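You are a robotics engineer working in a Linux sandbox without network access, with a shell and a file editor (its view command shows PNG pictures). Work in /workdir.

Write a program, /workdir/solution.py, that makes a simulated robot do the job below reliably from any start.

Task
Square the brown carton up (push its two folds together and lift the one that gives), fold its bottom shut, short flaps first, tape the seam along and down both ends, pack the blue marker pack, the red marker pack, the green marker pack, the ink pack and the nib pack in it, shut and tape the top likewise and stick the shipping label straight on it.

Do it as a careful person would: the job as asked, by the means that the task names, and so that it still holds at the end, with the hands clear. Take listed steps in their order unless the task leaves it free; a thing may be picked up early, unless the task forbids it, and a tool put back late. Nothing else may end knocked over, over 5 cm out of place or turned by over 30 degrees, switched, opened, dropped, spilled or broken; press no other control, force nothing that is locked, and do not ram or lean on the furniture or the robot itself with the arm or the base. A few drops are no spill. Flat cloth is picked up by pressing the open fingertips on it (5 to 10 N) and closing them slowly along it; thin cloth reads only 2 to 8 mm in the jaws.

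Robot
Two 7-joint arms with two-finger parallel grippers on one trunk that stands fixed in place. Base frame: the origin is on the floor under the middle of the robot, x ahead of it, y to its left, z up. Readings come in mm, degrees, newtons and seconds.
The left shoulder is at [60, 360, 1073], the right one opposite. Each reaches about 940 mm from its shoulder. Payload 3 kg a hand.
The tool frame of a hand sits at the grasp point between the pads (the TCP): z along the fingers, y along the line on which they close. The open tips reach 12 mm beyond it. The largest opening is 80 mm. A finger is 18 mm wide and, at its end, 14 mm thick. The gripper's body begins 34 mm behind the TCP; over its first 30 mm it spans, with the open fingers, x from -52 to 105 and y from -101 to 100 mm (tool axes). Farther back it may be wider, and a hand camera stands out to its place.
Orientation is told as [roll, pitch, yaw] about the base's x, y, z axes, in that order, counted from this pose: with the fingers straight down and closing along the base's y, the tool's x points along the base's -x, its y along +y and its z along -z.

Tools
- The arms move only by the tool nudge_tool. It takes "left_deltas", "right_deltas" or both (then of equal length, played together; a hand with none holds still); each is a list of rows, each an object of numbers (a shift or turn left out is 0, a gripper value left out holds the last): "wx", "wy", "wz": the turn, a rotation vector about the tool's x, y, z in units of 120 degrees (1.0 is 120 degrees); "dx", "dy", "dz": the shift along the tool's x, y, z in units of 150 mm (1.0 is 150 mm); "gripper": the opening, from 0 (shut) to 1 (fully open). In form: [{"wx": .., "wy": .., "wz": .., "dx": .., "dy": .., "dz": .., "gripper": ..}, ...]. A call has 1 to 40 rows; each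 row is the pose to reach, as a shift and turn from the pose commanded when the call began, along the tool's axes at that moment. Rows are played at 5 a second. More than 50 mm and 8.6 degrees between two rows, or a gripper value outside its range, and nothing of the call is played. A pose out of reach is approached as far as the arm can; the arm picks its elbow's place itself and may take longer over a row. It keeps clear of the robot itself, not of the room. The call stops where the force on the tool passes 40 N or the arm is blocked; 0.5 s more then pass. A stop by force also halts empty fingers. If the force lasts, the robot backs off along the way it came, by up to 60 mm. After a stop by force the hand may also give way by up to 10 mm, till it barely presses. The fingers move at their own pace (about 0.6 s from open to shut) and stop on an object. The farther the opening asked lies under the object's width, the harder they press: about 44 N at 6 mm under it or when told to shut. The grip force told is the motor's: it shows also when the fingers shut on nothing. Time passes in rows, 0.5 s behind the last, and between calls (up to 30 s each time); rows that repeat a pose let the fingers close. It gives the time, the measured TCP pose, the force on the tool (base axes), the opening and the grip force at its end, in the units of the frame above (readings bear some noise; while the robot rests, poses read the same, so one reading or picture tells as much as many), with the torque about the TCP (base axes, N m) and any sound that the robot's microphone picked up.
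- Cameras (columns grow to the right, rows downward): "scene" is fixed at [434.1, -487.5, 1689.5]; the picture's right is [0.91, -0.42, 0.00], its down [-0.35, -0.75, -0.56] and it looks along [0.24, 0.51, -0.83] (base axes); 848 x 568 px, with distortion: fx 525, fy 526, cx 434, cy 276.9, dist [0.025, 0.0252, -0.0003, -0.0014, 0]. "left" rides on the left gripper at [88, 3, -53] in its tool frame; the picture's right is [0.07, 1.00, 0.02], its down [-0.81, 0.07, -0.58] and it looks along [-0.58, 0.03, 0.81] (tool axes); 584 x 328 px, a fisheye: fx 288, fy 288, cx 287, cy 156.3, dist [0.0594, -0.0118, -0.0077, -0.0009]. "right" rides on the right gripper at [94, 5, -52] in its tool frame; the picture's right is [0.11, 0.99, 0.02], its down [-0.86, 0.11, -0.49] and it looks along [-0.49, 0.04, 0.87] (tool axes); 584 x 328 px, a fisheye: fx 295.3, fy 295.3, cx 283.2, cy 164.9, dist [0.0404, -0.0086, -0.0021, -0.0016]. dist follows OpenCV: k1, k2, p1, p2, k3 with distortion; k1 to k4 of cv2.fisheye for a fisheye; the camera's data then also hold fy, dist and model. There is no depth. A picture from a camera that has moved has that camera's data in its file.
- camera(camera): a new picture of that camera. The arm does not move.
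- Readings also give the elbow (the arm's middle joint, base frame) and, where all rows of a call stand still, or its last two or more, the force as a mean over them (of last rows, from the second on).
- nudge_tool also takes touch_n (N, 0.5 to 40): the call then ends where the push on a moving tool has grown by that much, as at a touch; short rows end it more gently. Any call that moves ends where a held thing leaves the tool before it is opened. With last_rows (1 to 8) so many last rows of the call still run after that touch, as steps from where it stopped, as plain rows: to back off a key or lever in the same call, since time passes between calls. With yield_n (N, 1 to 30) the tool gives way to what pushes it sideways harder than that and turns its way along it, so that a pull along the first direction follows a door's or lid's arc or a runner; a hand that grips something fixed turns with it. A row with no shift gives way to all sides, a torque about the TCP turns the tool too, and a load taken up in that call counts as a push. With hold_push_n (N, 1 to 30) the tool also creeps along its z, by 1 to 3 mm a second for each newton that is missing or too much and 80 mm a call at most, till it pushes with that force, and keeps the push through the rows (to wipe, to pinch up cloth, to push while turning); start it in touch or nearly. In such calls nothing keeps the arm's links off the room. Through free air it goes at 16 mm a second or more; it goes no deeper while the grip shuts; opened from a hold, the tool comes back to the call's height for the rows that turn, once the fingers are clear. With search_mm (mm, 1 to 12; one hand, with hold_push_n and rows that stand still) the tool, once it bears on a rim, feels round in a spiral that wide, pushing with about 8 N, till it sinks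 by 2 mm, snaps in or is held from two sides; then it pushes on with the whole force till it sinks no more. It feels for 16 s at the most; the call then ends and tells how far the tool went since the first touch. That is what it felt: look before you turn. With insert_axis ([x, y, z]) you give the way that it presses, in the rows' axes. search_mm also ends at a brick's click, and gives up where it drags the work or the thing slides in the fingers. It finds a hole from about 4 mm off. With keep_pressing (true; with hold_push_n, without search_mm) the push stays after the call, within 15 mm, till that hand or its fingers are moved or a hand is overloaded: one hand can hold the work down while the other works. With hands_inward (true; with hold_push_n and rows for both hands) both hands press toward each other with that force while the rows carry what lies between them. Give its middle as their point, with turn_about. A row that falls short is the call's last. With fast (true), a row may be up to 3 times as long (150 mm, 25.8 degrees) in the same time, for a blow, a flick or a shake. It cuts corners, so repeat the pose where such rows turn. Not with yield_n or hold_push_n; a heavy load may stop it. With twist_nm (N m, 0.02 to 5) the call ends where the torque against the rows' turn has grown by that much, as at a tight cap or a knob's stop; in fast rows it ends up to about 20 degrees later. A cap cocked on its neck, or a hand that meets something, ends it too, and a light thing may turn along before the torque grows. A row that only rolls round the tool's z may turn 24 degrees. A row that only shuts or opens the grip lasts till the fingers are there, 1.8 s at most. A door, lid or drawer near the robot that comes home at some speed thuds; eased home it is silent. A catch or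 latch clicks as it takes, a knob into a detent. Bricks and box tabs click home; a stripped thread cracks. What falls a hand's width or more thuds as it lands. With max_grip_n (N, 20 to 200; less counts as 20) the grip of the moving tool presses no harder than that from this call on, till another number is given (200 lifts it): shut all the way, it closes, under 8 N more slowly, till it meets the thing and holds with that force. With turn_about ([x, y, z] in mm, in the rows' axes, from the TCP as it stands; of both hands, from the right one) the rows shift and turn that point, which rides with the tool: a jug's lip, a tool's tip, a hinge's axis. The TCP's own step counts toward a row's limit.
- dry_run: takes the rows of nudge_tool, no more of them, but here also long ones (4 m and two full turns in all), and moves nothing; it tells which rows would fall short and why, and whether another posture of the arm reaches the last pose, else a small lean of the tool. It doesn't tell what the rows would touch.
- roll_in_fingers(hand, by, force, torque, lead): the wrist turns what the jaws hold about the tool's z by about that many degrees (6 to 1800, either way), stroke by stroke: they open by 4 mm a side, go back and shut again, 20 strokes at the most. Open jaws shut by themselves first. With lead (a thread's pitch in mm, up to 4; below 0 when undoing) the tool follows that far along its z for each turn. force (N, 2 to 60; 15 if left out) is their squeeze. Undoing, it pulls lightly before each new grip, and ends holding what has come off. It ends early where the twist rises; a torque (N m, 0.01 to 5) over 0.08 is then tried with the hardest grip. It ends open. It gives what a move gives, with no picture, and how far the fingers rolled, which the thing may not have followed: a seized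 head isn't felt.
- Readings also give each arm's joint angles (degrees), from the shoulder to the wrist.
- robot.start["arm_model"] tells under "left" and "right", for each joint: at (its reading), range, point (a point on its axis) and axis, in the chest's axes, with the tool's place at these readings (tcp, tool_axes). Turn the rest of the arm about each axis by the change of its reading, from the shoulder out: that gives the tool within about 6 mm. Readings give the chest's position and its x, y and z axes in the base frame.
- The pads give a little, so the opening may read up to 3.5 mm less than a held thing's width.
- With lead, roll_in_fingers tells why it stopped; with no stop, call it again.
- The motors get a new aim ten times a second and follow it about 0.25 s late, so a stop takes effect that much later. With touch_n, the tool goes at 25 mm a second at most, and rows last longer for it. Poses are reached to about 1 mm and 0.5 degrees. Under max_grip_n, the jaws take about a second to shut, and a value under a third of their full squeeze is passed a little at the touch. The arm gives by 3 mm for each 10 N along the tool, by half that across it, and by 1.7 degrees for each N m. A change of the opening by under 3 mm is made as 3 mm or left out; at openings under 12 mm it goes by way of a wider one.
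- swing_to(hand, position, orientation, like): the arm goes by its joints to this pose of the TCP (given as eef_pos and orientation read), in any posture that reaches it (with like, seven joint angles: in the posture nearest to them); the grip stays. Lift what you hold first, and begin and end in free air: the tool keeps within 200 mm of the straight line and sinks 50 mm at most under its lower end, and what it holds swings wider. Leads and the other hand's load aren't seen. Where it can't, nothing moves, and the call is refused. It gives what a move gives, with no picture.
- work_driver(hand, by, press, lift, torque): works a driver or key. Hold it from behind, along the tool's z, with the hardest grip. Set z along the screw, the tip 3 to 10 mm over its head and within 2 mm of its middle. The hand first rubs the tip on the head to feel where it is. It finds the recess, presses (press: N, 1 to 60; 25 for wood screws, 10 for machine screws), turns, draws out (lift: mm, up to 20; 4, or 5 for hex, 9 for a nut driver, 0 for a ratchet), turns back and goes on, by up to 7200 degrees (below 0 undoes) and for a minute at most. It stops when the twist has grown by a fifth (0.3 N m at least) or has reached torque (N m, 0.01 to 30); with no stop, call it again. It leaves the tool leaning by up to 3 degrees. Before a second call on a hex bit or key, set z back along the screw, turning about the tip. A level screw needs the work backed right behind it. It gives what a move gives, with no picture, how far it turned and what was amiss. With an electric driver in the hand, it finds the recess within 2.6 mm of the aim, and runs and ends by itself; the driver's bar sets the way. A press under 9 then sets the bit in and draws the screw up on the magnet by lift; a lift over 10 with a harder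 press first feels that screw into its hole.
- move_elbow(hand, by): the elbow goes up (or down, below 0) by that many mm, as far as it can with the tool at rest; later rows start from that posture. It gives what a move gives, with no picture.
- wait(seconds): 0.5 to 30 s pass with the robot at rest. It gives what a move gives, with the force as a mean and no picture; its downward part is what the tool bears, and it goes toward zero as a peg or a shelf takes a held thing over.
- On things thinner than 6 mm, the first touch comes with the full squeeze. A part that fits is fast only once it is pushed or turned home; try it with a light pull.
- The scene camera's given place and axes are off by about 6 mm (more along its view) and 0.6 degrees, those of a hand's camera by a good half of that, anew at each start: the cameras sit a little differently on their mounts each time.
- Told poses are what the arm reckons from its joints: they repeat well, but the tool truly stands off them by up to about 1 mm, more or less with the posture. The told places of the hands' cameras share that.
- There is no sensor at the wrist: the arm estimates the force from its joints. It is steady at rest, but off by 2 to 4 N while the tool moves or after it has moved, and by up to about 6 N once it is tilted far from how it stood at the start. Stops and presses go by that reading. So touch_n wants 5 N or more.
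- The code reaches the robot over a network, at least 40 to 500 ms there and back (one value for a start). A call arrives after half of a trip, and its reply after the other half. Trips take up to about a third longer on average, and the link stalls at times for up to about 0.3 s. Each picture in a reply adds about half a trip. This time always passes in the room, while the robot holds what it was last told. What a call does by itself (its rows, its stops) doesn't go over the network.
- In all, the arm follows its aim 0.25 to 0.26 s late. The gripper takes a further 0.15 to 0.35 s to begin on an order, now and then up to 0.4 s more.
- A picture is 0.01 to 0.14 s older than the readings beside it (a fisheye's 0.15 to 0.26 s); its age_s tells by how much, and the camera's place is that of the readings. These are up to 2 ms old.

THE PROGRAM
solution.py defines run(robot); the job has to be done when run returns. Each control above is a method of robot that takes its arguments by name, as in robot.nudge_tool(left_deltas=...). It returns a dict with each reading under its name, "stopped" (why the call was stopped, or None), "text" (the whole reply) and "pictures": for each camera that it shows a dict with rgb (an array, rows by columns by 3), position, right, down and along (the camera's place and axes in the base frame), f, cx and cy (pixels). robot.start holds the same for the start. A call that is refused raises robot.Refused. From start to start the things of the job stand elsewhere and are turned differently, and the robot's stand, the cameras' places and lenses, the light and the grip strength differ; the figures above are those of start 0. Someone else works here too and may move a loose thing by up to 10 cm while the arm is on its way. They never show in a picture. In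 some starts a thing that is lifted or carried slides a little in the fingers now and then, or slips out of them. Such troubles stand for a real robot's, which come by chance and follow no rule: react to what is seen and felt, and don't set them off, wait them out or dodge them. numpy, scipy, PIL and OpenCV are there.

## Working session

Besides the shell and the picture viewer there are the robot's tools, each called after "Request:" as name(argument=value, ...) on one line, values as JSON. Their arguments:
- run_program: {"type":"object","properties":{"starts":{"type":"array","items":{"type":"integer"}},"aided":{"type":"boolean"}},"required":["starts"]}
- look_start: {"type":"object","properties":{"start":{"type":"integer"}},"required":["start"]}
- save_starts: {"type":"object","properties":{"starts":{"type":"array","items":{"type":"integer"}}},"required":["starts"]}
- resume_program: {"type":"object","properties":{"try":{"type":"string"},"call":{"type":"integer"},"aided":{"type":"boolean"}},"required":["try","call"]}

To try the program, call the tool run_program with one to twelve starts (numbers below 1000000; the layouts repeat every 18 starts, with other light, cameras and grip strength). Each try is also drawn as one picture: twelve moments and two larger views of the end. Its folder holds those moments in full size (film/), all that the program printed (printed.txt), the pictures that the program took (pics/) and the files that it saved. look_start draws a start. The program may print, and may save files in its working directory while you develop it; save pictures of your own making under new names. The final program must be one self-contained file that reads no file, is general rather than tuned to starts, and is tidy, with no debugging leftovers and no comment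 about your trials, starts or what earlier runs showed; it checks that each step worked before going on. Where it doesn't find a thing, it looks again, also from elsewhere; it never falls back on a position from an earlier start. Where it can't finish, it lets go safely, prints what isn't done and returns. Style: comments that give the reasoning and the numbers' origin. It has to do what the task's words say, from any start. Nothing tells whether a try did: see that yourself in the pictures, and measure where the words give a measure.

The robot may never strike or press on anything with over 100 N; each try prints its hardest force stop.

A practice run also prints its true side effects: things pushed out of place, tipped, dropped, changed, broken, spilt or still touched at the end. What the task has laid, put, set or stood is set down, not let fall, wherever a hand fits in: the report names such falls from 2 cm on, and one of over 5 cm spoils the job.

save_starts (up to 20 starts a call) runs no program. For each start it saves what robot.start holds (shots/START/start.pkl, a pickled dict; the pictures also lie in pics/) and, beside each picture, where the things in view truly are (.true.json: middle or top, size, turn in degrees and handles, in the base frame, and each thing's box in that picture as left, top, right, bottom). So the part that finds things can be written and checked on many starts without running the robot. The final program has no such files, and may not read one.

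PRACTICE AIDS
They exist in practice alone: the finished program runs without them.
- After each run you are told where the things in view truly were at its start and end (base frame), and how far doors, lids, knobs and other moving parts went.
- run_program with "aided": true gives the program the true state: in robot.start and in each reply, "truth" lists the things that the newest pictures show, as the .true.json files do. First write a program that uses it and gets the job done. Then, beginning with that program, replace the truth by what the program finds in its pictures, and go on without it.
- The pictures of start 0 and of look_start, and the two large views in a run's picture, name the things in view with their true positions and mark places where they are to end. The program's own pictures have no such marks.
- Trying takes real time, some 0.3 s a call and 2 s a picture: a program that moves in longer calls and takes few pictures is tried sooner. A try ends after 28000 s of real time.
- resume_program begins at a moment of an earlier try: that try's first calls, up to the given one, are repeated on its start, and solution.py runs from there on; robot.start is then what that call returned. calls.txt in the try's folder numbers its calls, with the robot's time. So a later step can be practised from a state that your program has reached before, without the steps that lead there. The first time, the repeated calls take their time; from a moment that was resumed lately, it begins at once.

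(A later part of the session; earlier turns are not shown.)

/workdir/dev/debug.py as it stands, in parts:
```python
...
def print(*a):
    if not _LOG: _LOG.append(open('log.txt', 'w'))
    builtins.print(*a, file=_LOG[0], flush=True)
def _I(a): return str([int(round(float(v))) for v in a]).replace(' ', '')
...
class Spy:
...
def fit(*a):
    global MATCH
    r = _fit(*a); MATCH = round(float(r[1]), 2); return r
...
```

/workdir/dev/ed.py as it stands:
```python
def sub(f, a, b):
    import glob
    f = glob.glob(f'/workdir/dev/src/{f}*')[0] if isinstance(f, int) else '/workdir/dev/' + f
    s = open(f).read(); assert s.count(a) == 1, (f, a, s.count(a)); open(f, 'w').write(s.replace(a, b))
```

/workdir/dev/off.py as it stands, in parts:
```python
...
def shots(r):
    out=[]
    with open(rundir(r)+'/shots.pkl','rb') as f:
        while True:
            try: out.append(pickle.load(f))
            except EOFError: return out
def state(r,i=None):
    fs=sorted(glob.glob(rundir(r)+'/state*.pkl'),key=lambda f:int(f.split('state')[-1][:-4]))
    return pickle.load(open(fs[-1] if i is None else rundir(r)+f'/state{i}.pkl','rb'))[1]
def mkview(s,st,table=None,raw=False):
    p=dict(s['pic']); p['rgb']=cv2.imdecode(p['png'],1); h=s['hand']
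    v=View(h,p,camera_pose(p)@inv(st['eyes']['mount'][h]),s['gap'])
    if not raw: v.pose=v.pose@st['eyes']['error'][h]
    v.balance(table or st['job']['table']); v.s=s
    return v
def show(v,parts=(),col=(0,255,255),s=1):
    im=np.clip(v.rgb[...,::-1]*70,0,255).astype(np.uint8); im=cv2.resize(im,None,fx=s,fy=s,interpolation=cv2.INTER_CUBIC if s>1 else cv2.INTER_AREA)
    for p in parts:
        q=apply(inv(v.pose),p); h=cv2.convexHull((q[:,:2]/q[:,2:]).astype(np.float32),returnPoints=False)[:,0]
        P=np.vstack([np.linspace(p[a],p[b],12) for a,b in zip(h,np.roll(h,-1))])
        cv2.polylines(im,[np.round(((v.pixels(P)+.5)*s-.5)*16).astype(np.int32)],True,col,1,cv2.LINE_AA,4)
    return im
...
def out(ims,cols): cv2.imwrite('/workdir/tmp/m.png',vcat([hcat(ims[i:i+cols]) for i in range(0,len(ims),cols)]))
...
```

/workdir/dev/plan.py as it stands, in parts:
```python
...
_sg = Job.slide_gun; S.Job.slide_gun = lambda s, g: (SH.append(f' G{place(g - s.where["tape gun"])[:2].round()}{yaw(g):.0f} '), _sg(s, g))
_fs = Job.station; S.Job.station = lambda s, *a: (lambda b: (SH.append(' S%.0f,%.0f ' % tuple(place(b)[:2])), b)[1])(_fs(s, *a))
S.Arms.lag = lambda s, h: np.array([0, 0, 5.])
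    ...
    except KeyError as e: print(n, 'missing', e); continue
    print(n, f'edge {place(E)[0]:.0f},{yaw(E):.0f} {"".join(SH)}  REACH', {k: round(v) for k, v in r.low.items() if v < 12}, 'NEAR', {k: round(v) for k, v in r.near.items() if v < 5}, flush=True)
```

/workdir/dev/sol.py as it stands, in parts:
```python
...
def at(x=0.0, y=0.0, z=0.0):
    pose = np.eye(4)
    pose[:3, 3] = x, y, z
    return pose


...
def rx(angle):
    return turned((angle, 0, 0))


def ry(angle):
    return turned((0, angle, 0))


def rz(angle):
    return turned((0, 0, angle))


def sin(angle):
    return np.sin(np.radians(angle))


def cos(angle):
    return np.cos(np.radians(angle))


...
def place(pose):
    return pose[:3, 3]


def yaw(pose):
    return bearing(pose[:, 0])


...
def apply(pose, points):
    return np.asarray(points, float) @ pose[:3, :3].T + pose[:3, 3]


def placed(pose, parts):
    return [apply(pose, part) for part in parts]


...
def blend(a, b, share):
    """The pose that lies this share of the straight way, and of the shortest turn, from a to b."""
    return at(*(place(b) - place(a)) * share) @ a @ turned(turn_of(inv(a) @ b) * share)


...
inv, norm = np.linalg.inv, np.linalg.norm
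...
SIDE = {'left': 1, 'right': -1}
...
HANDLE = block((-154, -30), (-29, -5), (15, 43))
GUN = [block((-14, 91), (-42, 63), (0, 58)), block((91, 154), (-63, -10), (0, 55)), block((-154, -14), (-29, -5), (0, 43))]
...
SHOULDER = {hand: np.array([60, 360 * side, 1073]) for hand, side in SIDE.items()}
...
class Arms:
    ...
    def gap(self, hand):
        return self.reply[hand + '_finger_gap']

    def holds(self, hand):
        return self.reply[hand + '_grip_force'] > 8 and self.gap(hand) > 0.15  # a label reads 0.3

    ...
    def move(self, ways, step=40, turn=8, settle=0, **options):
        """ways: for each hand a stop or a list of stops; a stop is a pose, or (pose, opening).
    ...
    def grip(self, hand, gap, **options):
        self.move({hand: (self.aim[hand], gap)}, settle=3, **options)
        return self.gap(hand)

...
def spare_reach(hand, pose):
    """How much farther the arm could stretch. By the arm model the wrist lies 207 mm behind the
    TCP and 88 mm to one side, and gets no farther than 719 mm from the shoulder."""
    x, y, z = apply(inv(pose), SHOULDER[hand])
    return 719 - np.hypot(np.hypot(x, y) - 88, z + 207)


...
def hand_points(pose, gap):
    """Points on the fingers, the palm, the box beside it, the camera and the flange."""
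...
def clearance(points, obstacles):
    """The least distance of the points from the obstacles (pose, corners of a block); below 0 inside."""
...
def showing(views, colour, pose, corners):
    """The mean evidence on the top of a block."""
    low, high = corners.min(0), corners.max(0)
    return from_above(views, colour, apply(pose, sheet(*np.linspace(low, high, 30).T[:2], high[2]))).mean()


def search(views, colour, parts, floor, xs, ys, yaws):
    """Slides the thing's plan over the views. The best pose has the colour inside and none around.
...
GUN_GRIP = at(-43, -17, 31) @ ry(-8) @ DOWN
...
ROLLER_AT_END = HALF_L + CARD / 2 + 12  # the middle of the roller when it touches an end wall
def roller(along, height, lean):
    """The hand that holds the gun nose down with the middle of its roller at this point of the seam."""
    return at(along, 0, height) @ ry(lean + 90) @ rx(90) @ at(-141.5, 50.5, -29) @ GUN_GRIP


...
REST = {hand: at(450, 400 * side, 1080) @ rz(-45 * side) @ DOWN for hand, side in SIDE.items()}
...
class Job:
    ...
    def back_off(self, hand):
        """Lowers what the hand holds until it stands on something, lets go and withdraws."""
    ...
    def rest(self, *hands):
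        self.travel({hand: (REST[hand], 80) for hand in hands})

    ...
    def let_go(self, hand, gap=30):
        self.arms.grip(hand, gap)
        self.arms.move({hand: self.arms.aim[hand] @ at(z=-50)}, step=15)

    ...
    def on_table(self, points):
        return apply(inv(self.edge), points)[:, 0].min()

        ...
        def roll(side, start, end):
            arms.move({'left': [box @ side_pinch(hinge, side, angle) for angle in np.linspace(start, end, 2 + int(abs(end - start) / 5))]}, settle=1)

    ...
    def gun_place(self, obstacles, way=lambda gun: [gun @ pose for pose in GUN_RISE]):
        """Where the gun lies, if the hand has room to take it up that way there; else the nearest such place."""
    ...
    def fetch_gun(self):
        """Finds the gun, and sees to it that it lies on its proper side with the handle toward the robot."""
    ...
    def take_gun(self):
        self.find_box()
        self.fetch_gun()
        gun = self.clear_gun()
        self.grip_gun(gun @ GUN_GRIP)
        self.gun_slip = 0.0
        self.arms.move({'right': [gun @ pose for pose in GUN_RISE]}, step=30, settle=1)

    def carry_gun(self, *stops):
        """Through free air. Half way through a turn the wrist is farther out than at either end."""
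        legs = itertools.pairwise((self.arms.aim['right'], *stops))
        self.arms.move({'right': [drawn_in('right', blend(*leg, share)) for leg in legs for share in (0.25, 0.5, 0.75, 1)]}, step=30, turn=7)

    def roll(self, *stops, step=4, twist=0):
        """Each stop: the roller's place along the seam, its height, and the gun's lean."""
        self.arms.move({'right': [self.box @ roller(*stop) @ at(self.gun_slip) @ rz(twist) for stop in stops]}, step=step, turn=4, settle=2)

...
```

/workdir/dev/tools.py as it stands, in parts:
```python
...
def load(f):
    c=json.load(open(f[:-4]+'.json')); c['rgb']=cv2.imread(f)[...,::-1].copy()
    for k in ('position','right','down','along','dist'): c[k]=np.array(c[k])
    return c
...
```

View /workdir/runs/091_start135/film.png

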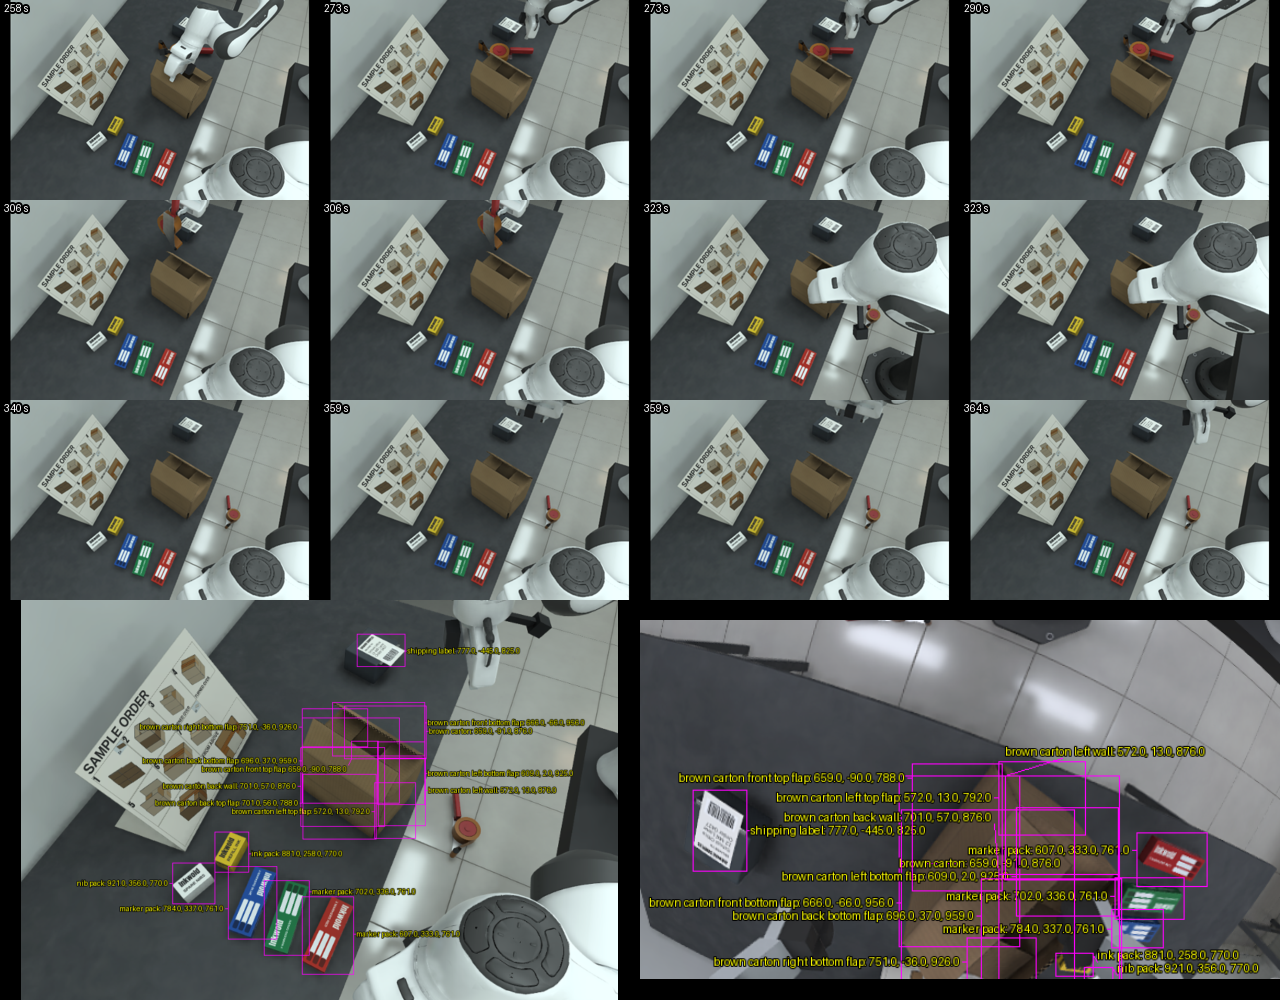

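```bash
cd /workdir/dev && python3 - <<'E'
from ed import sub
sub(40, '''# It is then stood up on its nose, which the table bears, so that it hangs straight when it is lifted.
GUN_RISE = [at(145 - back, -50, up) @ ry(tilt) @ at(-145, 50) @ GUN_GRIP
            for tilt, back, up in [(tilt, 3.5 * tilt, tilt / 15) for tilt in range(0, 46, 5)] + [(55, 220, 100)]]

''', '''
def gun_rise(gun):
    """The gun is stood up on its nose, which the table bears, so that it hangs straight when it is
    lifted. That takes the wrist outward, so the nose is drawn back meanwhile to 690 mm from the
    shoulder. Any nearer, the gun could go over the table's edge if it fell."""
    x, y, _ = apply(inv(gun @ at(145, -50)), SHOULDER['right'])
    back = np.clip(-x - np.sqrt(max(690 ** 2 - y ** 2, 0)), 0, 250)
    stages = [(tilt, tilt / 15) for tilt in range(0, 46, 5)] + [(55, 100)]
    return [gun @ at(145 - back * tilt / 55, -50, up) @ ry(tilt) @ at(-145, 50) @ GUN_GRIP for tilt, up in stages]


''')
sub(40, '''# The way to the carton's far end. The gun keeps a slant, so that a slip leaves it on its proper side.
GUN_WAY = [at(0, aside) @ roller(along, 115, 0) @ ry(-18) for along, aside in ((0, -280), (ROLLER_AT_END + 20, -220))]
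''', '''# Beside the carton's far end. The gun keeps a slant, so that it would fall on its proper side.
GUN_ASIDE = at(0, -220) @ roller(ROLLER_AT_END + 20, 115, 0) @ ry(-18)
''')
sub(50, "self.carry_gun(*(box @ pose for pose in GUN_WAY))", "self.carry_gun(box @ GUN_ASIDE)")
sub(50, "self.box @ GUN_WAY[0], way[0])", "self.box @ GUN_ASIDE, way[0])")
sub(50, "[self.where['tape gun'] @ pose @ at(self.gun_slip) for pose in GUN_RISE[::-1]]", "[pose @ at(self.gun_slip) for pose in gun_rise(self.where['tape gun'])[::-1]]")
sub(50, "{'right': [gun @ pose for pose in GUN_RISE]}", "{'right': gun_rise(gun)}")
sub(50, '''    def gun_place(self, obstacles, way=lambda gun: [gun @ pose for pose in GUN_RISE]):''', '''    def gun_place(self, obstacles, way=gun_rise):''')
sub(50, '''        poses = [inv(start) @ pose for pose in way(start)]
        swept = np.vstack([body, body - (150, 0, 0)] + [hand_points(pose, 56) for pose in poses[::2]])

        def room(gun):
            between = min(clearance(apply(blend(start, gun, share), body), obstacles) for share in (0.3, 0.6))
            return min(clearance(apply(gun, swept), obstacles), between + 5, self.on_table(apply(gun, GUN[0])) - 60,
                       *(spare_reach('right', gun @ poses[end]) - 5 for end in (0, -1)))
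''', '''
        def room(gun):
            poses = way(gun)
            swept = [apply(pose @ inv(poses[0]) @ gun, body) for pose in poses[::3]] + [hand_points(pose, 56) for pose in poses[::2]]
            between = [apply(blend(start, gun, share), body) for share in (0.3, 0.6)]
            return min(clearance(np.vstack(swept), obstacles), clearance(np.vstack(between), obstacles) + 5,
                       self.on_table(apply(gun, GUN[0])) - 60, *(spare_reach('right', poses[end]) - 5 for end in (0, -1)))
''')
E
python3 build.py
sed -i "s/(SH.append(' S%.0f,%.0f ' % tuple(place(b)\[:2\])), b)\[1\]/(os.environ.get('S') and SH.append(' S%.0f,%.0f ' % tuple(place(b)[:2])), b)[1]/; s/if v < 12}/if v < 12 and re.search(os.environ.get('K', ''), k)}/; s/if v < 5}/if v < 5 and re.search(os.environ.get('K', ''), k)}/" plan.py
time (K=gun python3 plan.py 0 1 2 3 4 5 6 7 8 2>&1| grep -E "edge|Error" | cut -c1-200 & K=gun python3 plan.py 9 10 11 12 13 14 15 16 17 2>&1| grep -E "edge|Error" | cut -c1-200; wait)
```

```text
0 edge 513,6  G[40. 60.]-31  G[-40. -60.]-11   REACH {} NEAR {}
1 edge 523,1  G[-20.  30.]27 bgn G[ 20. -30.]27   REACH {'r:carry_gun1235': 8} NEAR {}
2 edge 533,3  G[-40.  -0.]35 n G[40.  0.]15   REACH {'r:carry_gun1235': 7} NEAR {}
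3 edge 551,3  G[ 0. 60.]36 i G[  0. -60.]36   REACH {'r:carry_gun1235': 7} NEAR {}
4 edge 525,-4  G[-40. -15.]21 in G[40. 15.]1   REACH {'r:carry_gun1235': 10} NEAR {}
5 edge 547,-2  G[20. 30.]-39 in G[-20. -30.]-29   REACH {} NEAR {}
6 edge 525,-1  G[-60.   0.]-29 i G[60.  0.]-9   REACH {} NEAR {}
7 edge 531,2  G[ 0. 15.]-47 bri G[  0. -15.]-27   REACH {} NEAR {}
8 edge 549,6  G[-20.   0.]29 in G[20.  0.]19   REACH {'r:carry_gun1235': 9} NEAR {}
9 edge 531,-1  G[-40.  15.]32 in G[ 40. -15.]22   REACH {'r:carry_gun1235': 8} NEAR {}
10 edge 575,-2  G[-60.   0.]22 gin G[60.  0.]2   REACH {'r:carry_gun1235': 9} NEAR {}
11 edge 527,4  G[-20. -30.]25 g G[20. 30.]5   REACH {'r:carry_gun1235': 9} NEAR {}
12 edge 525,2  G[-40. -45.]26 n G[40. 45.]6   REACH {'r:carry_gun1235': 9} NEAR {}
13 edge 539,1  G[-40.  30.]41 bni G[ 40. -30.]41   REACH {'r:carry_gun1235': 6} NEAR {}
14 edge 525,-1  G[-40.   0.]30 in G[40.  0.]10   REACH {'r:carry_gun1235': 8} NEAR {}
15 edge 515,-7  G[-20.   0.]19 in G[20.  0.]-1   REACH {'r:carry_gun1235': 9} NEAR {}
16 edge 531,-1  G[-20. -30.]24 in G[20. 30.]4   REACH {'r:carry_gun1235': 9} NEAR {}
17 edge 517,-7  G[-20.  30.]26 in G[ 20. -30.]6   REACH {'r:carry_gun1235': 8} NEAR {}
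real	2m39.198s
user	5m15.206s
sys	0m0.116s
```

```bash
cd /workdir/dev && python3 - <<'E'
from ed import sub
sub(40, '''lifted. That takes the wrist outward, so the nose is drawn back meanwhile to 690 mm from the
    shoulder. Any nearer, the gun could go over the table's edge if it fell."""
    x, y, _ = apply(inv(gun @ at(145, -50)), SHOULDER['right'])
    back = np.clip(-x - np.sqrt(max(690 ** 2 - y ** 2, 0)), 0, 250)
    stages = [(tilt, tilt / 15) for tilt in range(0, 46, 5)] + [(55, 100)]
    return [gun @ at(145 - back * tilt / 55, -50, up) @ ry(tilt) @ at(-145, 50) @ GUN_GRIP for tilt, up in stages]
''', '''lifted. That takes the wrist outward, so the nose is drawn back meanwhile, but only as far as
    the arm needs: near the table's edge, a gun that slipped would fall to the floor."""
    def pose(tilt, back, up):
        return gun @ at(145 - back * tilt / 55, -50, up) @ ry(tilt) @ at(-145, 50) @ GUN_GRIP

    back = next((back for back in range(0, 240, 10) if spare_reach('right', pose(55, back, 100)) > 15), 240)
    return [pose(tilt, back, tilt / 15) for tilt in range(0, 46, 5)] + [pose(55, back, 100)]
''')
E
python3 build.py; python3 - <<'E'
from sol import *
import glob,pickle,os
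for n in range(18):
    d = [d for d in sorted(glob.glob('/workdir/runs/*_start*')) if int(d.split('start')[-1]) % 18 == n % 18 and os.path.exists(d + '/state1.pkl')][-1]
    j = pickle.load(open(d + '/state1.pkl', 'rb'))[1]['job']; g=j['where']['tape gun']; w=gun_rise(g)
    com=apply(w[-1]@inv(GUN_GRIP),(30,0,29)); nose=apply(w[-1]@inv(GUN_GRIP),(145,-50,0))
    print(n, round(yaw(g)), 'back',round(norm((nose-apply(g,(145,-50,0)))[:2])),'nose',round(nose[0]),'com over edge',round(apply(inv(j['edge']),com)[0]), round(min(spare_reach('right',p) for p in w)),end=' | ')
E
```

```text
0 -11 back 140 nose 728 com over edge 161 17 | 1 27 back 150 nose 763 com over edge 173 21 | 2 15 back 170 nose 731 com over edge 132 22 | 3 36 back 210 nose 763 com over edge 134 22 | 4 1 back 120 nose 734 com over edge 188 21 | 5 -29 back 130 nose 736 com over edge 185 21 | 6 -9 back 90 nose 735 com over edge 180 16 | 7 -27 back 160 nose 736 com over edge 182 19 | 8 19 back 210 nose 725 com over edge 97 24 | 9 22 back 150 nose 752 com over edge 168 17 | 10 2 back 200 nose 728 com over edge 116 19 | 11 5 back 140 nose 726 com over edge 137 20 | 12 6 back 140 nose 721 com over edge 142 21 | 13 41 back 140 nose 767 com over edge 159 21 | 14 10 back 130 nose 739 com over edge 168 20 | 15 -1 back 70 nose 739 com over edge 225 16 | 16 4 back 120 nose 729 com over edge 157 23 | 17 6 back 80 nose 737 com over edge 213 21 | 
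```

```bash
cd /workdir/dev && cat > x.py <<'E'

def carton(s):
    return ''.join(f" g{_I(x['centre'])},{x['yaw']:.0f},{x.get('tilt')}" for x in s.fresh if x['name'] == 'red tape gun')[:40]
Spy.carton = carton
def extra(job):
    SPY.step = 'tap'
    for k in DROPS:
        job.take_gun()
        a = job.arms.aim['right']; b = job.box @ GUN_ASIDE
        if k == 0: job.carry_gun(blend(a, b, 0.3) @ ry(40))
        if k == 1: job.carry_gun(b)
        if k == 2: job.carry_gun(blend(a, b, 0.6))
        if k == 3: job.carry_gun(b); job.roll((ROLLER_AT_END + 16, 130, 0), step=30)
        if k == 4: job.carry_gun(blend(a, b, 0.1))
        job.arms.grip('right', 60); job.back_off('right')
        print('DROP', k, SPY.n, SPY.carton())
        job.fetch_gun()
        print('FETCHED', SPY.n, SPY.carton())
DROPS = (0, 1, 3, 2)
E
python3 build.py from=84.135:6 last=6 x=x.py stop=1; (K=gun python3 plan.py 1 2 3 8 2>&1| grep -E "edge|Error" | cut -c1-200 & K=gun python3 plan.py 9 10 13 15 2>&1| grep -E "edge|Error" | cut -c1-200; wait)
```

```text
resume 084_start135 call 134
1 edge 523,1  G[0. 0.]7 bgn G[0. 0.]27   REACH {'r:carry_gun1236': 10} NEAR {}
2 edge 533,3 n  REACH {'r:carry_gun1236': 11} NEAR {}
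3 edge 551,3  G[-60.  30.]16 i G[ 60. -30.]36   REACH {'r:carry_gun1236': 11} NEAR {}
8 edge 549,6 in  REACH {'r:carry_gun1236': 10} NEAR {}
9 edge 531,-1  G[-20.  30.]22 in G[ 20. -30.]22   REACH {'r:carry_gun1236': 9} NEAR {}
10 edge 575,-2  G[ 0. 30.]2 gin G[  0. -30.]2   REACH {} NEAR {}
13 edge 539,1  G[-40.  30.]41 bni G[ 40. -30.]41   REACH {'r:carry_gun1236': 7} NEAR {}
15 edge 515,-7 in  REACH {'r:carry_gun1236': 11} NEAR {}
```

Request:
resume_program(try="084_start135", call=134, aided=true)

```text
start 135: the program ran to its end; ended at 325 s after 42 calls; force stops 0; side effects: none; picture: runs/092_start135/film.png
truly, at the start (base frame, mm): brown carton middle [740.0, 90.0, 752.0], turned -98.0 degrees; marker pack middle [784.0, 337.0, 761.0], turned 95.0 degrees; brown carton inside top [696.0, 96.0, 828.0], turned -98.0 degrees; marker pack middle [607.0, 333.0, 761.0], turned 88.0 degrees; marker pack middle [702.0, 336.0, 761.0], turned -83.0 degrees; ink pack middle [881.0, 258.0, 770.0], turned -89.0 degrees; nib pack middle [921.0, 356.0, 770.0], turned -112.0 degrees; shipping label middle [777.0, -445.0, 825.0], turned -103.0 degrees; brown carton right bottom flap middle [631.0, -82.0, 754.0], turned to -0.0 degrees (shut 90.0, open 0.0); brown carton back bottom flap middle [632.0, -46.0, 761.0], turned to 0.0 degrees (shut 90.0, open 0.0); brown carton back wall middle [720.0, -58.0, 761.0], turned to 178.0 degrees (shut 90.0, open 0.0); red tape gun middle [739.0, -280.0, 779.0], turned 22.0 degrees; brown carton left bottom flap middle [660.0, 136.0, 758.0], turned to 0.0 degrees (shut 90.0, open 0.0); brown carton front bottom flap middle [652.0, 102.0, 752.0], turned to 0.0 degrees (shut 90.0, open 0.0); brown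 carton back top flap middle [808.0, -70.0, 761.0], turned to 0.0 degrees (shut 90.0, open 0.0); brown carton left wall middle [745.0, 125.0, 758.0], turned to 2.0 degrees (shut 90.0, open 0.0)
truly, at the end (base frame, mm): brown carton middle [659.0, -91.0, 876.0], turned -15.0 degrees; marker pack middle [784.0, 337.0, 761.0], turned 95.0 degrees; brown carton inside top [679.0, -17.0, 921.0], turned -15.0 degrees; marker pack middle [607.0, 333.0, 761.0], turned 88.0 degrees; marker pack middle [702.0, 336.0, 761.0], turned -83.0 degrees; ink pack middle [881.0, 258.0, 770.0], turned -89.0 degrees; nib pack middle [921.0, 356.0, 770.0], turned -112.0 degrees; shipping label middle [777.0, -445.0, 825.0], turned -103.0 degrees; red tape gun middle [647.0, -356.0, 814.0], turned 172.0 degrees; brown carton front bottom flap middle [666.0, -66.0, 956.0], turned to 41.0 degrees (shut 90.0, open 0.0); brown carton right bottom flap middle [751.0, -36.0, 926.0], turned to 86.0 degrees (shut 90.0, open 0.0); brown carton left bottom flap middle [609.0, 2.0, 925.0], turned to 86.8 degrees (shut 90.0, open 0.0); brown carton front top flap middle [659.0, -90.0, 788.0], turned to 0.7 degrees (shut 90.0, open 0.0); label feeder middle [802.0, -451.0, 787.0], turned -103.0 degrees; brown carton left wall middle [572.0, 13.0, 876.0], turned to 89.2 degrees (shut 90.0, open 0.0); brown carton back bottom flap middle [696.0, 37.0, 959.0], turned to 32.6 degrees (shut 90.0, open 0.0)
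truly, parts that move: brown carton right bottom flap turns from 90 (shut) to 0 (open) degrees: -0 at the start, -0 to 86 on the way, 86 at the end; brown carton back bottom flap turns from 90 (shut) to 0 (open) degrees: 0 at the start, 0 to 32.6 on the way, 32.6 at the end; brown carton back wall turns from 90 (shut) to 0 (open) degrees: 178 at the start, 90.8 to 178 on the way, 90.8 at the end; brown carton left bottom flap turns from 90 (shut) to 0 (open) degrees: 0 at the start, 0 to 86.8 on the way, 86.8 at the end; brown carton front bottom flap turns from 90 (shut) to 0 (open) degrees: 0 at the start, 0 to 41 on the way, 41 at the end; brown carton back top flap turns from 90 (shut) to 0 (open) degrees: 0 at the start, 0 to 1.3 on the way, 1.3 at the end; brown carton left wall turns from 90 (shut) to 0 (open) degrees: 2 at the start, 2 to 89.2 on the way, 89.2 at the end; brown carton right wall turns from 90 (shut) to 0 (open) degrees: 89.2 at the start, 89.2 to 89.2 on the way, 89.2 at the end
```

```bash
cd /workdir/dev && cut -c1-170 ../runs/092_start135/log.txt | tail -8; sed -E 's/ T\[[^]]*\]//; s/ F\[[^]]*\]//' ../runs/092_start135/trace.txt | grep -v " cam " | tail -6 | cut -c1-230
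```

```text
== end call=134 t=260 real=0 lab[204,-385,74,2,0,73,75]
  box: [681,-18,-16] moved [0,2,-1] [42,34] m0.93 err [1.5,-0.5,-0.2,-0.5]  
  tape gun: [738,-281,21] m0.94 find err [-0.7,-1.5,0.8,-0.7]
  tape gun: [718,-266,11] m0.95 find err [-0.9,-0.9,0.8,0.1]
  NOTE 176 ['let_go:816', 'back_off:779'] right hand out of reach, approached as far as the arm can: row 2 (row 2: the arm is stretched; short by 10.0 mm and 0.0 degrees)
FAILED 176 Setback('the arm stopped (out of reach)') 
171 grip_gun:1166<take_gun:1229 R[679,-291,31] e[0.2,0.4,0.2] g22.1 q[5,37,1,115,0,20,-5] g[719,-264,779],11,0 G[1,1,-1][1,1,-1]
172 take_gun:1231 R[645,-297,272] e[-0.2,-0.0,0.1] g22.1 q[8,47,-1,55,-3,125,-5] g[664,-276,984],11,55 G[2,1,-2][2,1,-3]
173 carry_gun:1236 R[599,-302,280] e[0.1,-0.4,0.6] g22.1 q[-7,64,0,45,46,155,39] g[598,-279,989],131,99 G[2,1,-2][2,0,-1]
174  R[599,-302,280] e[-0.0,-0.2,0.1] g60.1 q[-7,64,0,45,46,156,40] g[647,-356,814],172,90
175 let_go:815<back_off:779 R[599,-302,280] e[-0.0,-0.2,-0.0] g68.0 q[-7,64,0,45,46,156,40] g[647,-356,814],172,90
176 let_go:816<back_off:779 R[645,-322,279] e[-32.8,14.3,0.7] g68.0 q[-10,78,9,23,54,160,57] g[647,-356,814],172,90 !!  right hand out of reach, approached as far as the arm can: row 2 (row 2: the arm is stretched; short by 10.0 m
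```

```bash
cd /workdir && ls runs/092_start135/film | tail -4; python3 -c "
import cv2
im=cv2.imread('runs/092_start135/film.png'); print(im.shape); cv2.imwrite('tmp/m.png',im[600:])"
```

```text
08_320s.png
09_320s.png
10_325s.png
11_325s.png
(1000, 1280, 3)
```

View /workdir/tmp/m.png

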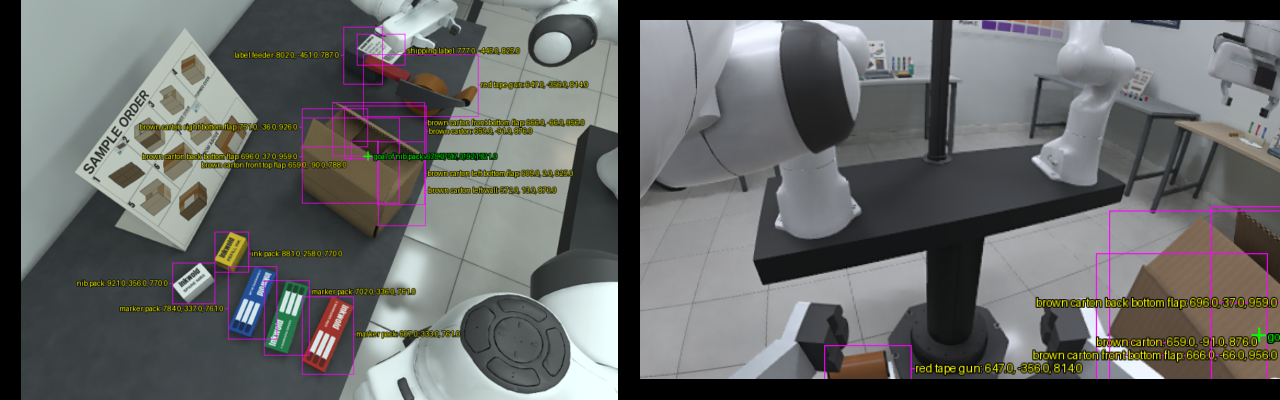

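```bash
cd /workdir/dev && python3 - <<'E'
from ed import sub
sub(50, "self.arms.move({hand: self.arms.aim[hand] @ at(z=-50)}, step=15)", "self.arms.move({hand: self.arms.aim[hand] @ at(z=-50)}, step=15)")
sub(50, '''        for hand in SIDE:
            with contextlib.suppress(Setback, self.arms.robot.Refused):
                self.back_off(hand)
        return False

    def back_off(self, hand):
        """Lowers what the hand holds until it stands on something, lets go and withdraws."""
        arms = self.arms
        if arms.holds(hand):
            with contextlib.suppress(Setback):  # the touch that ends this move is what is wanted
                arms.move({hand: at(z=self.table - place(arms.aim[hand])[2]) @ arms.aim[hand]}, step=3, touch_n=7)
        self.let_go(hand, arms.gap(hand) + 8)
        self.rest(hand)
''', '''        self.back_off()
        return False

    def back_off(self):
        """Each hand lowers what it holds until that stands on something, lets go and withdraws."""
        arms = self.arms

        def lower(hand):
            if arms.holds(hand):
                arms.move({hand: at(z=self.table - place(arms.aim[hand])[2]) @ arms.aim[hand]}, step=3, touch_n=7)

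        busy = [hand for hand in SIDE if not np.allclose(arms.aim[hand], REST[hand])]
        for action, hand in itertools.product((lower, lambda hand: self.let_go(hand, arms.gap(hand) + 8), self.rest), busy):
            with contextlib.suppress(Setback, arms.robot.Refused):
                action(hand)
''')
E
sed -i "s/job.back_off('right')/job.back_off()/; s/DROPS = .*/DROPS = (1, 3, 2, 4)/" x.py; python3 build.py from=84.135:6 last=6 x=x.py stop=1
```

```text
resume 084_start135 call 134
```

Request:
resume_program(try="084_start135", call=134, aided=true)

```text
start 135: the program ran to its end; ended at 378 s after 76 calls; force stops 0; side effects: none; picture: runs/093_start135/film.png
truly, at the start (base frame, mm): brown carton middle [740.0, 90.0, 752.0], turned -98.0 degrees; marker pack middle [784.0, 337.0, 761.0], turned 95.0 degrees; brown carton inside top [696.0, 96.0, 828.0], turned -98.0 degrees; marker pack middle [607.0, 333.0, 761.0], turned 88.0 degrees; marker pack middle [702.0, 336.0, 761.0], turned -83.0 degrees; ink pack middle [881.0, 258.0, 770.0], turned -89.0 degrees; nib pack middle [921.0, 356.0, 770.0], turned -112.0 degrees; shipping label middle [777.0, -445.0, 825.0], turned -103.0 degrees; brown carton right bottom flap middle [631.0, -82.0, 754.0], turned to -0.0 degrees (shut 90.0, open 0.0); brown carton back bottom flap middle [632.0, -46.0, 761.0], turned to 0.0 degrees (shut 90.0, open 0.0); brown carton back wall middle [720.0, -58.0, 761.0], turned to 178.0 degrees (shut 90.0, open 0.0); red tape gun middle [739.0, -280.0, 779.0], turned 22.0 degrees; brown carton left bottom flap middle [660.0, 136.0, 758.0], turned to 0.0 degrees (shut 90.0, open 0.0); brown carton front bottom flap middle [652.0, 102.0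, 752.0], turned to 0.0 degrees (shut 90.0, open 0.0); brown carton back top flap middle [808.0, -70.0, 761.0], turned to 0.0 degrees (shut 90.0, open 0.0); brown carton left wall middle [745.0, 125.0, 758.0], turned to 2.0 degrees (shut 90.0, open 0.0)
truly, at the end (base frame, mm): brown carton middle [659.0, -91.0, 876.0], turned -15.0 degrees; marker pack middle [784.0, 337.0, 761.0], turned 95.0 degrees; brown carton inside top [679.0, -17.0, 921.0], turned -15.0 degrees; marker pack middle [607.0, 333.0, 761.0], turned 88.0 degrees; marker pack middle [702.0, 336.0, 761.0], turned -83.0 degrees; ink pack middle [881.0, 258.0, 770.0], turned -89.0 degrees; nib pack middle [921.0, 356.0, 770.0], turned -112.0 degrees; shipping label middle [777.0, -445.0, 825.0], turned -103.0 degrees; red tape gun middle [976.0, -261.0, 799.0], turned -167.0 degrees; label feeder middle [802.0, -451.0, 787.0], turned -103.0 degrees; brown carton right wall middle [788.0, -46.0, 876.0], turned to 89.2 degrees (shut 90.0, open 0.0); brown carton right bottom flap middle [751.0, -36.0, 926.0], turned to 86.0 degrees (shut 90.0, open 0.0); brown carton front bottom flap middle [666.0, -66.0, 956.0], turned to 41.0 degrees (shut 90.0, open 0.0); brown carton right top flap middle [788.0, -46.0, 792.0], turned to -0.0 degrees (shut 90.0, open 0.0); brown carton front top flap middle [659.0, -90.0, 788.0], turned to 0.7 degrees (shut 90.0, open 0.0); brown carton back bottom flap middle [696.0, 37.0, 959.0], turned to 32.6 degrees (shut 90.0, open 0.0)
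truly, parts that move: brown carton right bottom flap turns from 90 (shut) to 0 (open) degrees: -0 at the start, -0 to 86 on the way, 86 at the end; brown carton back bottom flap turns from 90 (shut) to 0 (open) degrees: 0 at the start, 0 to 32.6 on the way, 32.6 at the end; brown carton back wall turns from 90 (shut) to 0 (open) degrees: 178 at the start, 90.8 to 178 on the way, 90.8 at the end; brown carton left bottom flap turns from 90 (shut) to 0 (open) degrees: 0 at the start, 0 to 86.8 on the way, 86.8 at the end; brown carton front bottom flap turns from 90 (shut) to 0 (open) degrees: 0 at the start, 0 to 41 on the way, 41 at the end; brown carton back top flap turns from 90 (shut) to 0 (open) degrees: 0 at the start, 0 to 1.3 on the way, 1.3 at the end; brown carton left wall turns from 90 (shut) to 0 (open) degrees: 2 at the start, 2 to 89.2 on the way, 89.2 at the end; brown carton right wall turns from 90 (shut) to 0 (open) degrees: 89.2 at the start, 89.2 to 89.2 on the way, 89.2 at the end
```

```bash
cd /workdir/dev && cut -c1-170 ../runs/093_start135/log.txt | tail -5; python3 - <<'E'
from off import *
st=state('84.135',6); S=shots('93.135')
print([(s['n'],s['hand']) for s in S])
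V=[mkview(s,st) for s in S[-8:]]
out([show(v,s=0.75) for v in (V[0],V[1],V[4],V[5])],2)
E
```

```text
DROP 1 179 
  tape gun: [1062,-212,-129] m0.04 find err [85.8,48.8,64.8,37.9]
  tape gun: [1063,-213,-132] m0.0 find err [87.3,47.8,64.8,35.1]
  NOTE 210 ['travel:805', 'grip_gun:1166'] right hand out of reach, approached as far as the arm can: row 4 (row 4: the arm is stretched; short by 24.0 mm and 0.0 degrees
FAILED 210 Setback('the arm stopped (out of reach)') 
[(139, 'left'), (140, 'right'), (145, 'right'), (149, 'right'), (162, 'right'), (166, 'right'), (183, 'right'), (187, 'right'), (191, 'right'), (194, 'right'), (197, 'right'), (201, 'right'), (205, 'right'), (208, 'right')]
```

View /workdir/tmp/m.png

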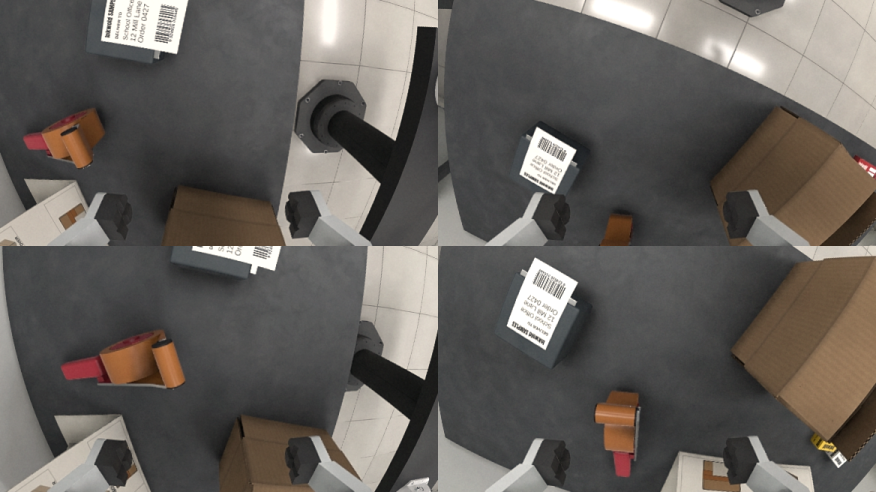

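```bash
cd /workdir/dev; python3 - <<'E'
from off import *
for r in ('93.135','84.135'):
    S=shots(r); print([x for s in S for x in s['truth'] if x['name']=='red tape gun'][-1])
print([(s['n'],s['where'][:2]) for s in S if s['n']>168 and s['hand']=='right'][:6])
E
ls ../runs/092_start135; grep -h -A12 "red tape gun" ../runs/092_start135/*.json 2>/dev/null | head -5
```

```text
{'name': 'red tape gun', 'centre': [976.0, -261.0, 799.0], 'size': [307.0, 125.0, 58.0], 'yaw': -167.0, 'tilt': 90, 'foot_top_z': [686.0, 913.0], 'handles': [[1067.0, -239.0, 782.0]]}
{'name': 'red tape gun', 'centre': [879.0, -362.0, 777.0], 'size': [307.0, 125.0, 58.0], 'yaw': 161.0, 'tilt': 176, 'foot_top_z': [736.0, 818.0], 'handles': [[961.0, -409.0, 771.0]]}
[(173, ['look:800', 'watch:806']), (177, ['find_gun:1101', 'take_gun:1106']), (191, ['look:800', 'watch:806']), (195, ['find_gun:1101', 'take_gun:1106']), (209, ['look:800', 'watch:806']), (213, ['find_gun:1101', 'take_gun:1106'])]
calls.txt
film
film.png
log.txt
pics
printed.txt
shots.pkl
solution.py
trace.txt
```

```bash
cd /workdir/dev && python3 - <<'E'
from ed import sub
sub(15, '''HUB = np.array([(38.5 + 36 * cos(a), 10.5 + 36 * sin(a), 54) for a in range(0, 360, 15)])
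''', '''AXLE = (38.5, 10.5, 29)
HUB, ROLL, ROLLER = drum(*AXLE[:2], 36, (54,)), drum(*AXLE[:2], 52, (4, 53)), drum(141.5, -50.5, 12, (4, 54))
''')
sub(15, '''OVERTURNED = at(z=58) @ rx(180)  # on its other side; a steel plate then hides most of the hub
''', '''# How it can come to rest after a fall: as it should, on its other side, on its roll, on its roller.
GUN_RESTS = [at(z=middle) @ ry(-pitch) @ rx(roll) @ at(z=-29) for middle, pitch, roll in ((29, 0, 0), (29, 0, 180), (49, 20.5, -90), (46, 6.5, 90))]
''')
sub(10, '''inv, norm = np.linalg.inv''', '''def drum(x, y, radius, zs):
    return np.array([(x + radius * cos(angle), y + radius * sin(angle), z) for z in zs for angle in range(0, 360, 15)])


inv, norm = np.linalg.inv''')
sub(30, """'yellow': (50, 13, 0.5)}""", """'yellow': (50, 13, 0.5), 'red or brown': (13, 31, 0.38)}""")
sub(30, "if colour != 'brown' else 1", "if 'brown' not in colour else 1")
sub(30, "if colour != 'brown':  # all other", "if 'brown' not in colour:  # all other")
E
python3 build.py; cat > x1.py <<'E'
from off import *
st=state('84.135',6); z=st['job']['table']; ims=[]
for r,ns in (('93.135',(183,187)),('93.135',(191,194)),('93.135',(197,201)),('93.135',(205,208)),('84.135',(177,)),('93.135',(145,149))):
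    V=[mkview(s,st) for s in shots(r) if s['n'] in ns]
    T=[x for v in V for x in v.s['truth'] if x['name']=='red tape gun']
    print(r,ns,T and (T[0]['centre'],T[0]['yaw'],T[0]['tilt']))
    res=[]
    for rest in GUN_RESTS:
        parts=placed(rest,[ROLL,ROLLER,HANDLE])
        c,*g=search(V,'red or brown',parts,z,(430,1180),(-750,100),range(-180,180,10))
        (x,y,h),m=fit(V,'red or brown',lambda x,y,h: placed(at(x,y,z)@rz(h),parts),np.array(g,float),np.array([5,5,3]))
        P=at(x,y,z)@rz(h)@rest; red=showing(V,'red',P,HANDLE); res.append((m,P))
        print('   ',round(c,2),np.round([x,y,h]),round(m,2),round(red,2))
    ims.append(show(V[0],placed(max(res,key=lambda r:r[0])[1],[ROLL,ROLLER,HANDLE]),s=0.7))
out(ims,3)
E
python3 x1.py
```

```text
93.135 (183, 187) ([976.0, -261.0, 799.0], -167.0, 90)
    1.08 [ 997. -246.  173.] 0.26 0.07
    1.08 [ 996. -248. -161.] 0.26 0.21
    1.11 [ 976. -262. -167.] 0.89 0.76
    1.24 [ 968. -262. -167.] 0.48 0.07
93.135 (191, 194) []
    1.18 [ 992. -241. -192.] 0.43 0.21
    1.17 [ 992. -245. -165.] 0.36 0.23
    0.92 [ 977. -262. -167.] 0.85 0.71
    1.27 [ 968. -262. -165.] 0.51 0.18
93.135 (197, 201) ([976.0, -261.0, 799.0], -167.0, 90)
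    1.2 [ 984. -254. -181.] 0.29 0.37
    1.2 [ 978. -256. -159.] 0.29 0.53
    1.14 [ 976. -261. -167.] 0.88 0.92
    1.2 [ 969. -262. -167.] 0.57 0.56
93.135 (205, 208) []
    1.18 [ 991. -242. -192.] 0.44 0.23
    1.18 [ 991. -245. -164.] 0.37 0.23
    0.91 [ 976. -262. -167.] 0.85 0.76
    1.27 [ 968. -262. -165.] 0.52 0.16
84.135 (177,) ([876.0, -339.0, 777.0], 173.0, 176)
    1.02 [ 877. -323.  166.] -0.06 -1.0
    0.96 [ 847. -294.   38.] 0.2 -1.0
    0.84 [ 759. -304. -175.] -0.26 0.33
    1.18 [ 855. -299.   31.] 0.08 -0.98
93.135 (145, 149) ([739.0, -280.0, 779.0], 22.0, 0)
    1.56 [ 739. -281.   22.] 0.87 0.92
    1.33 [ 737. -276.   41.] 0.59 0.24
    0.85 [ 740. -288.   27.] 0.61 -0.22
    1.1 [ 734. -295.   24.] 0.73 0.42
```

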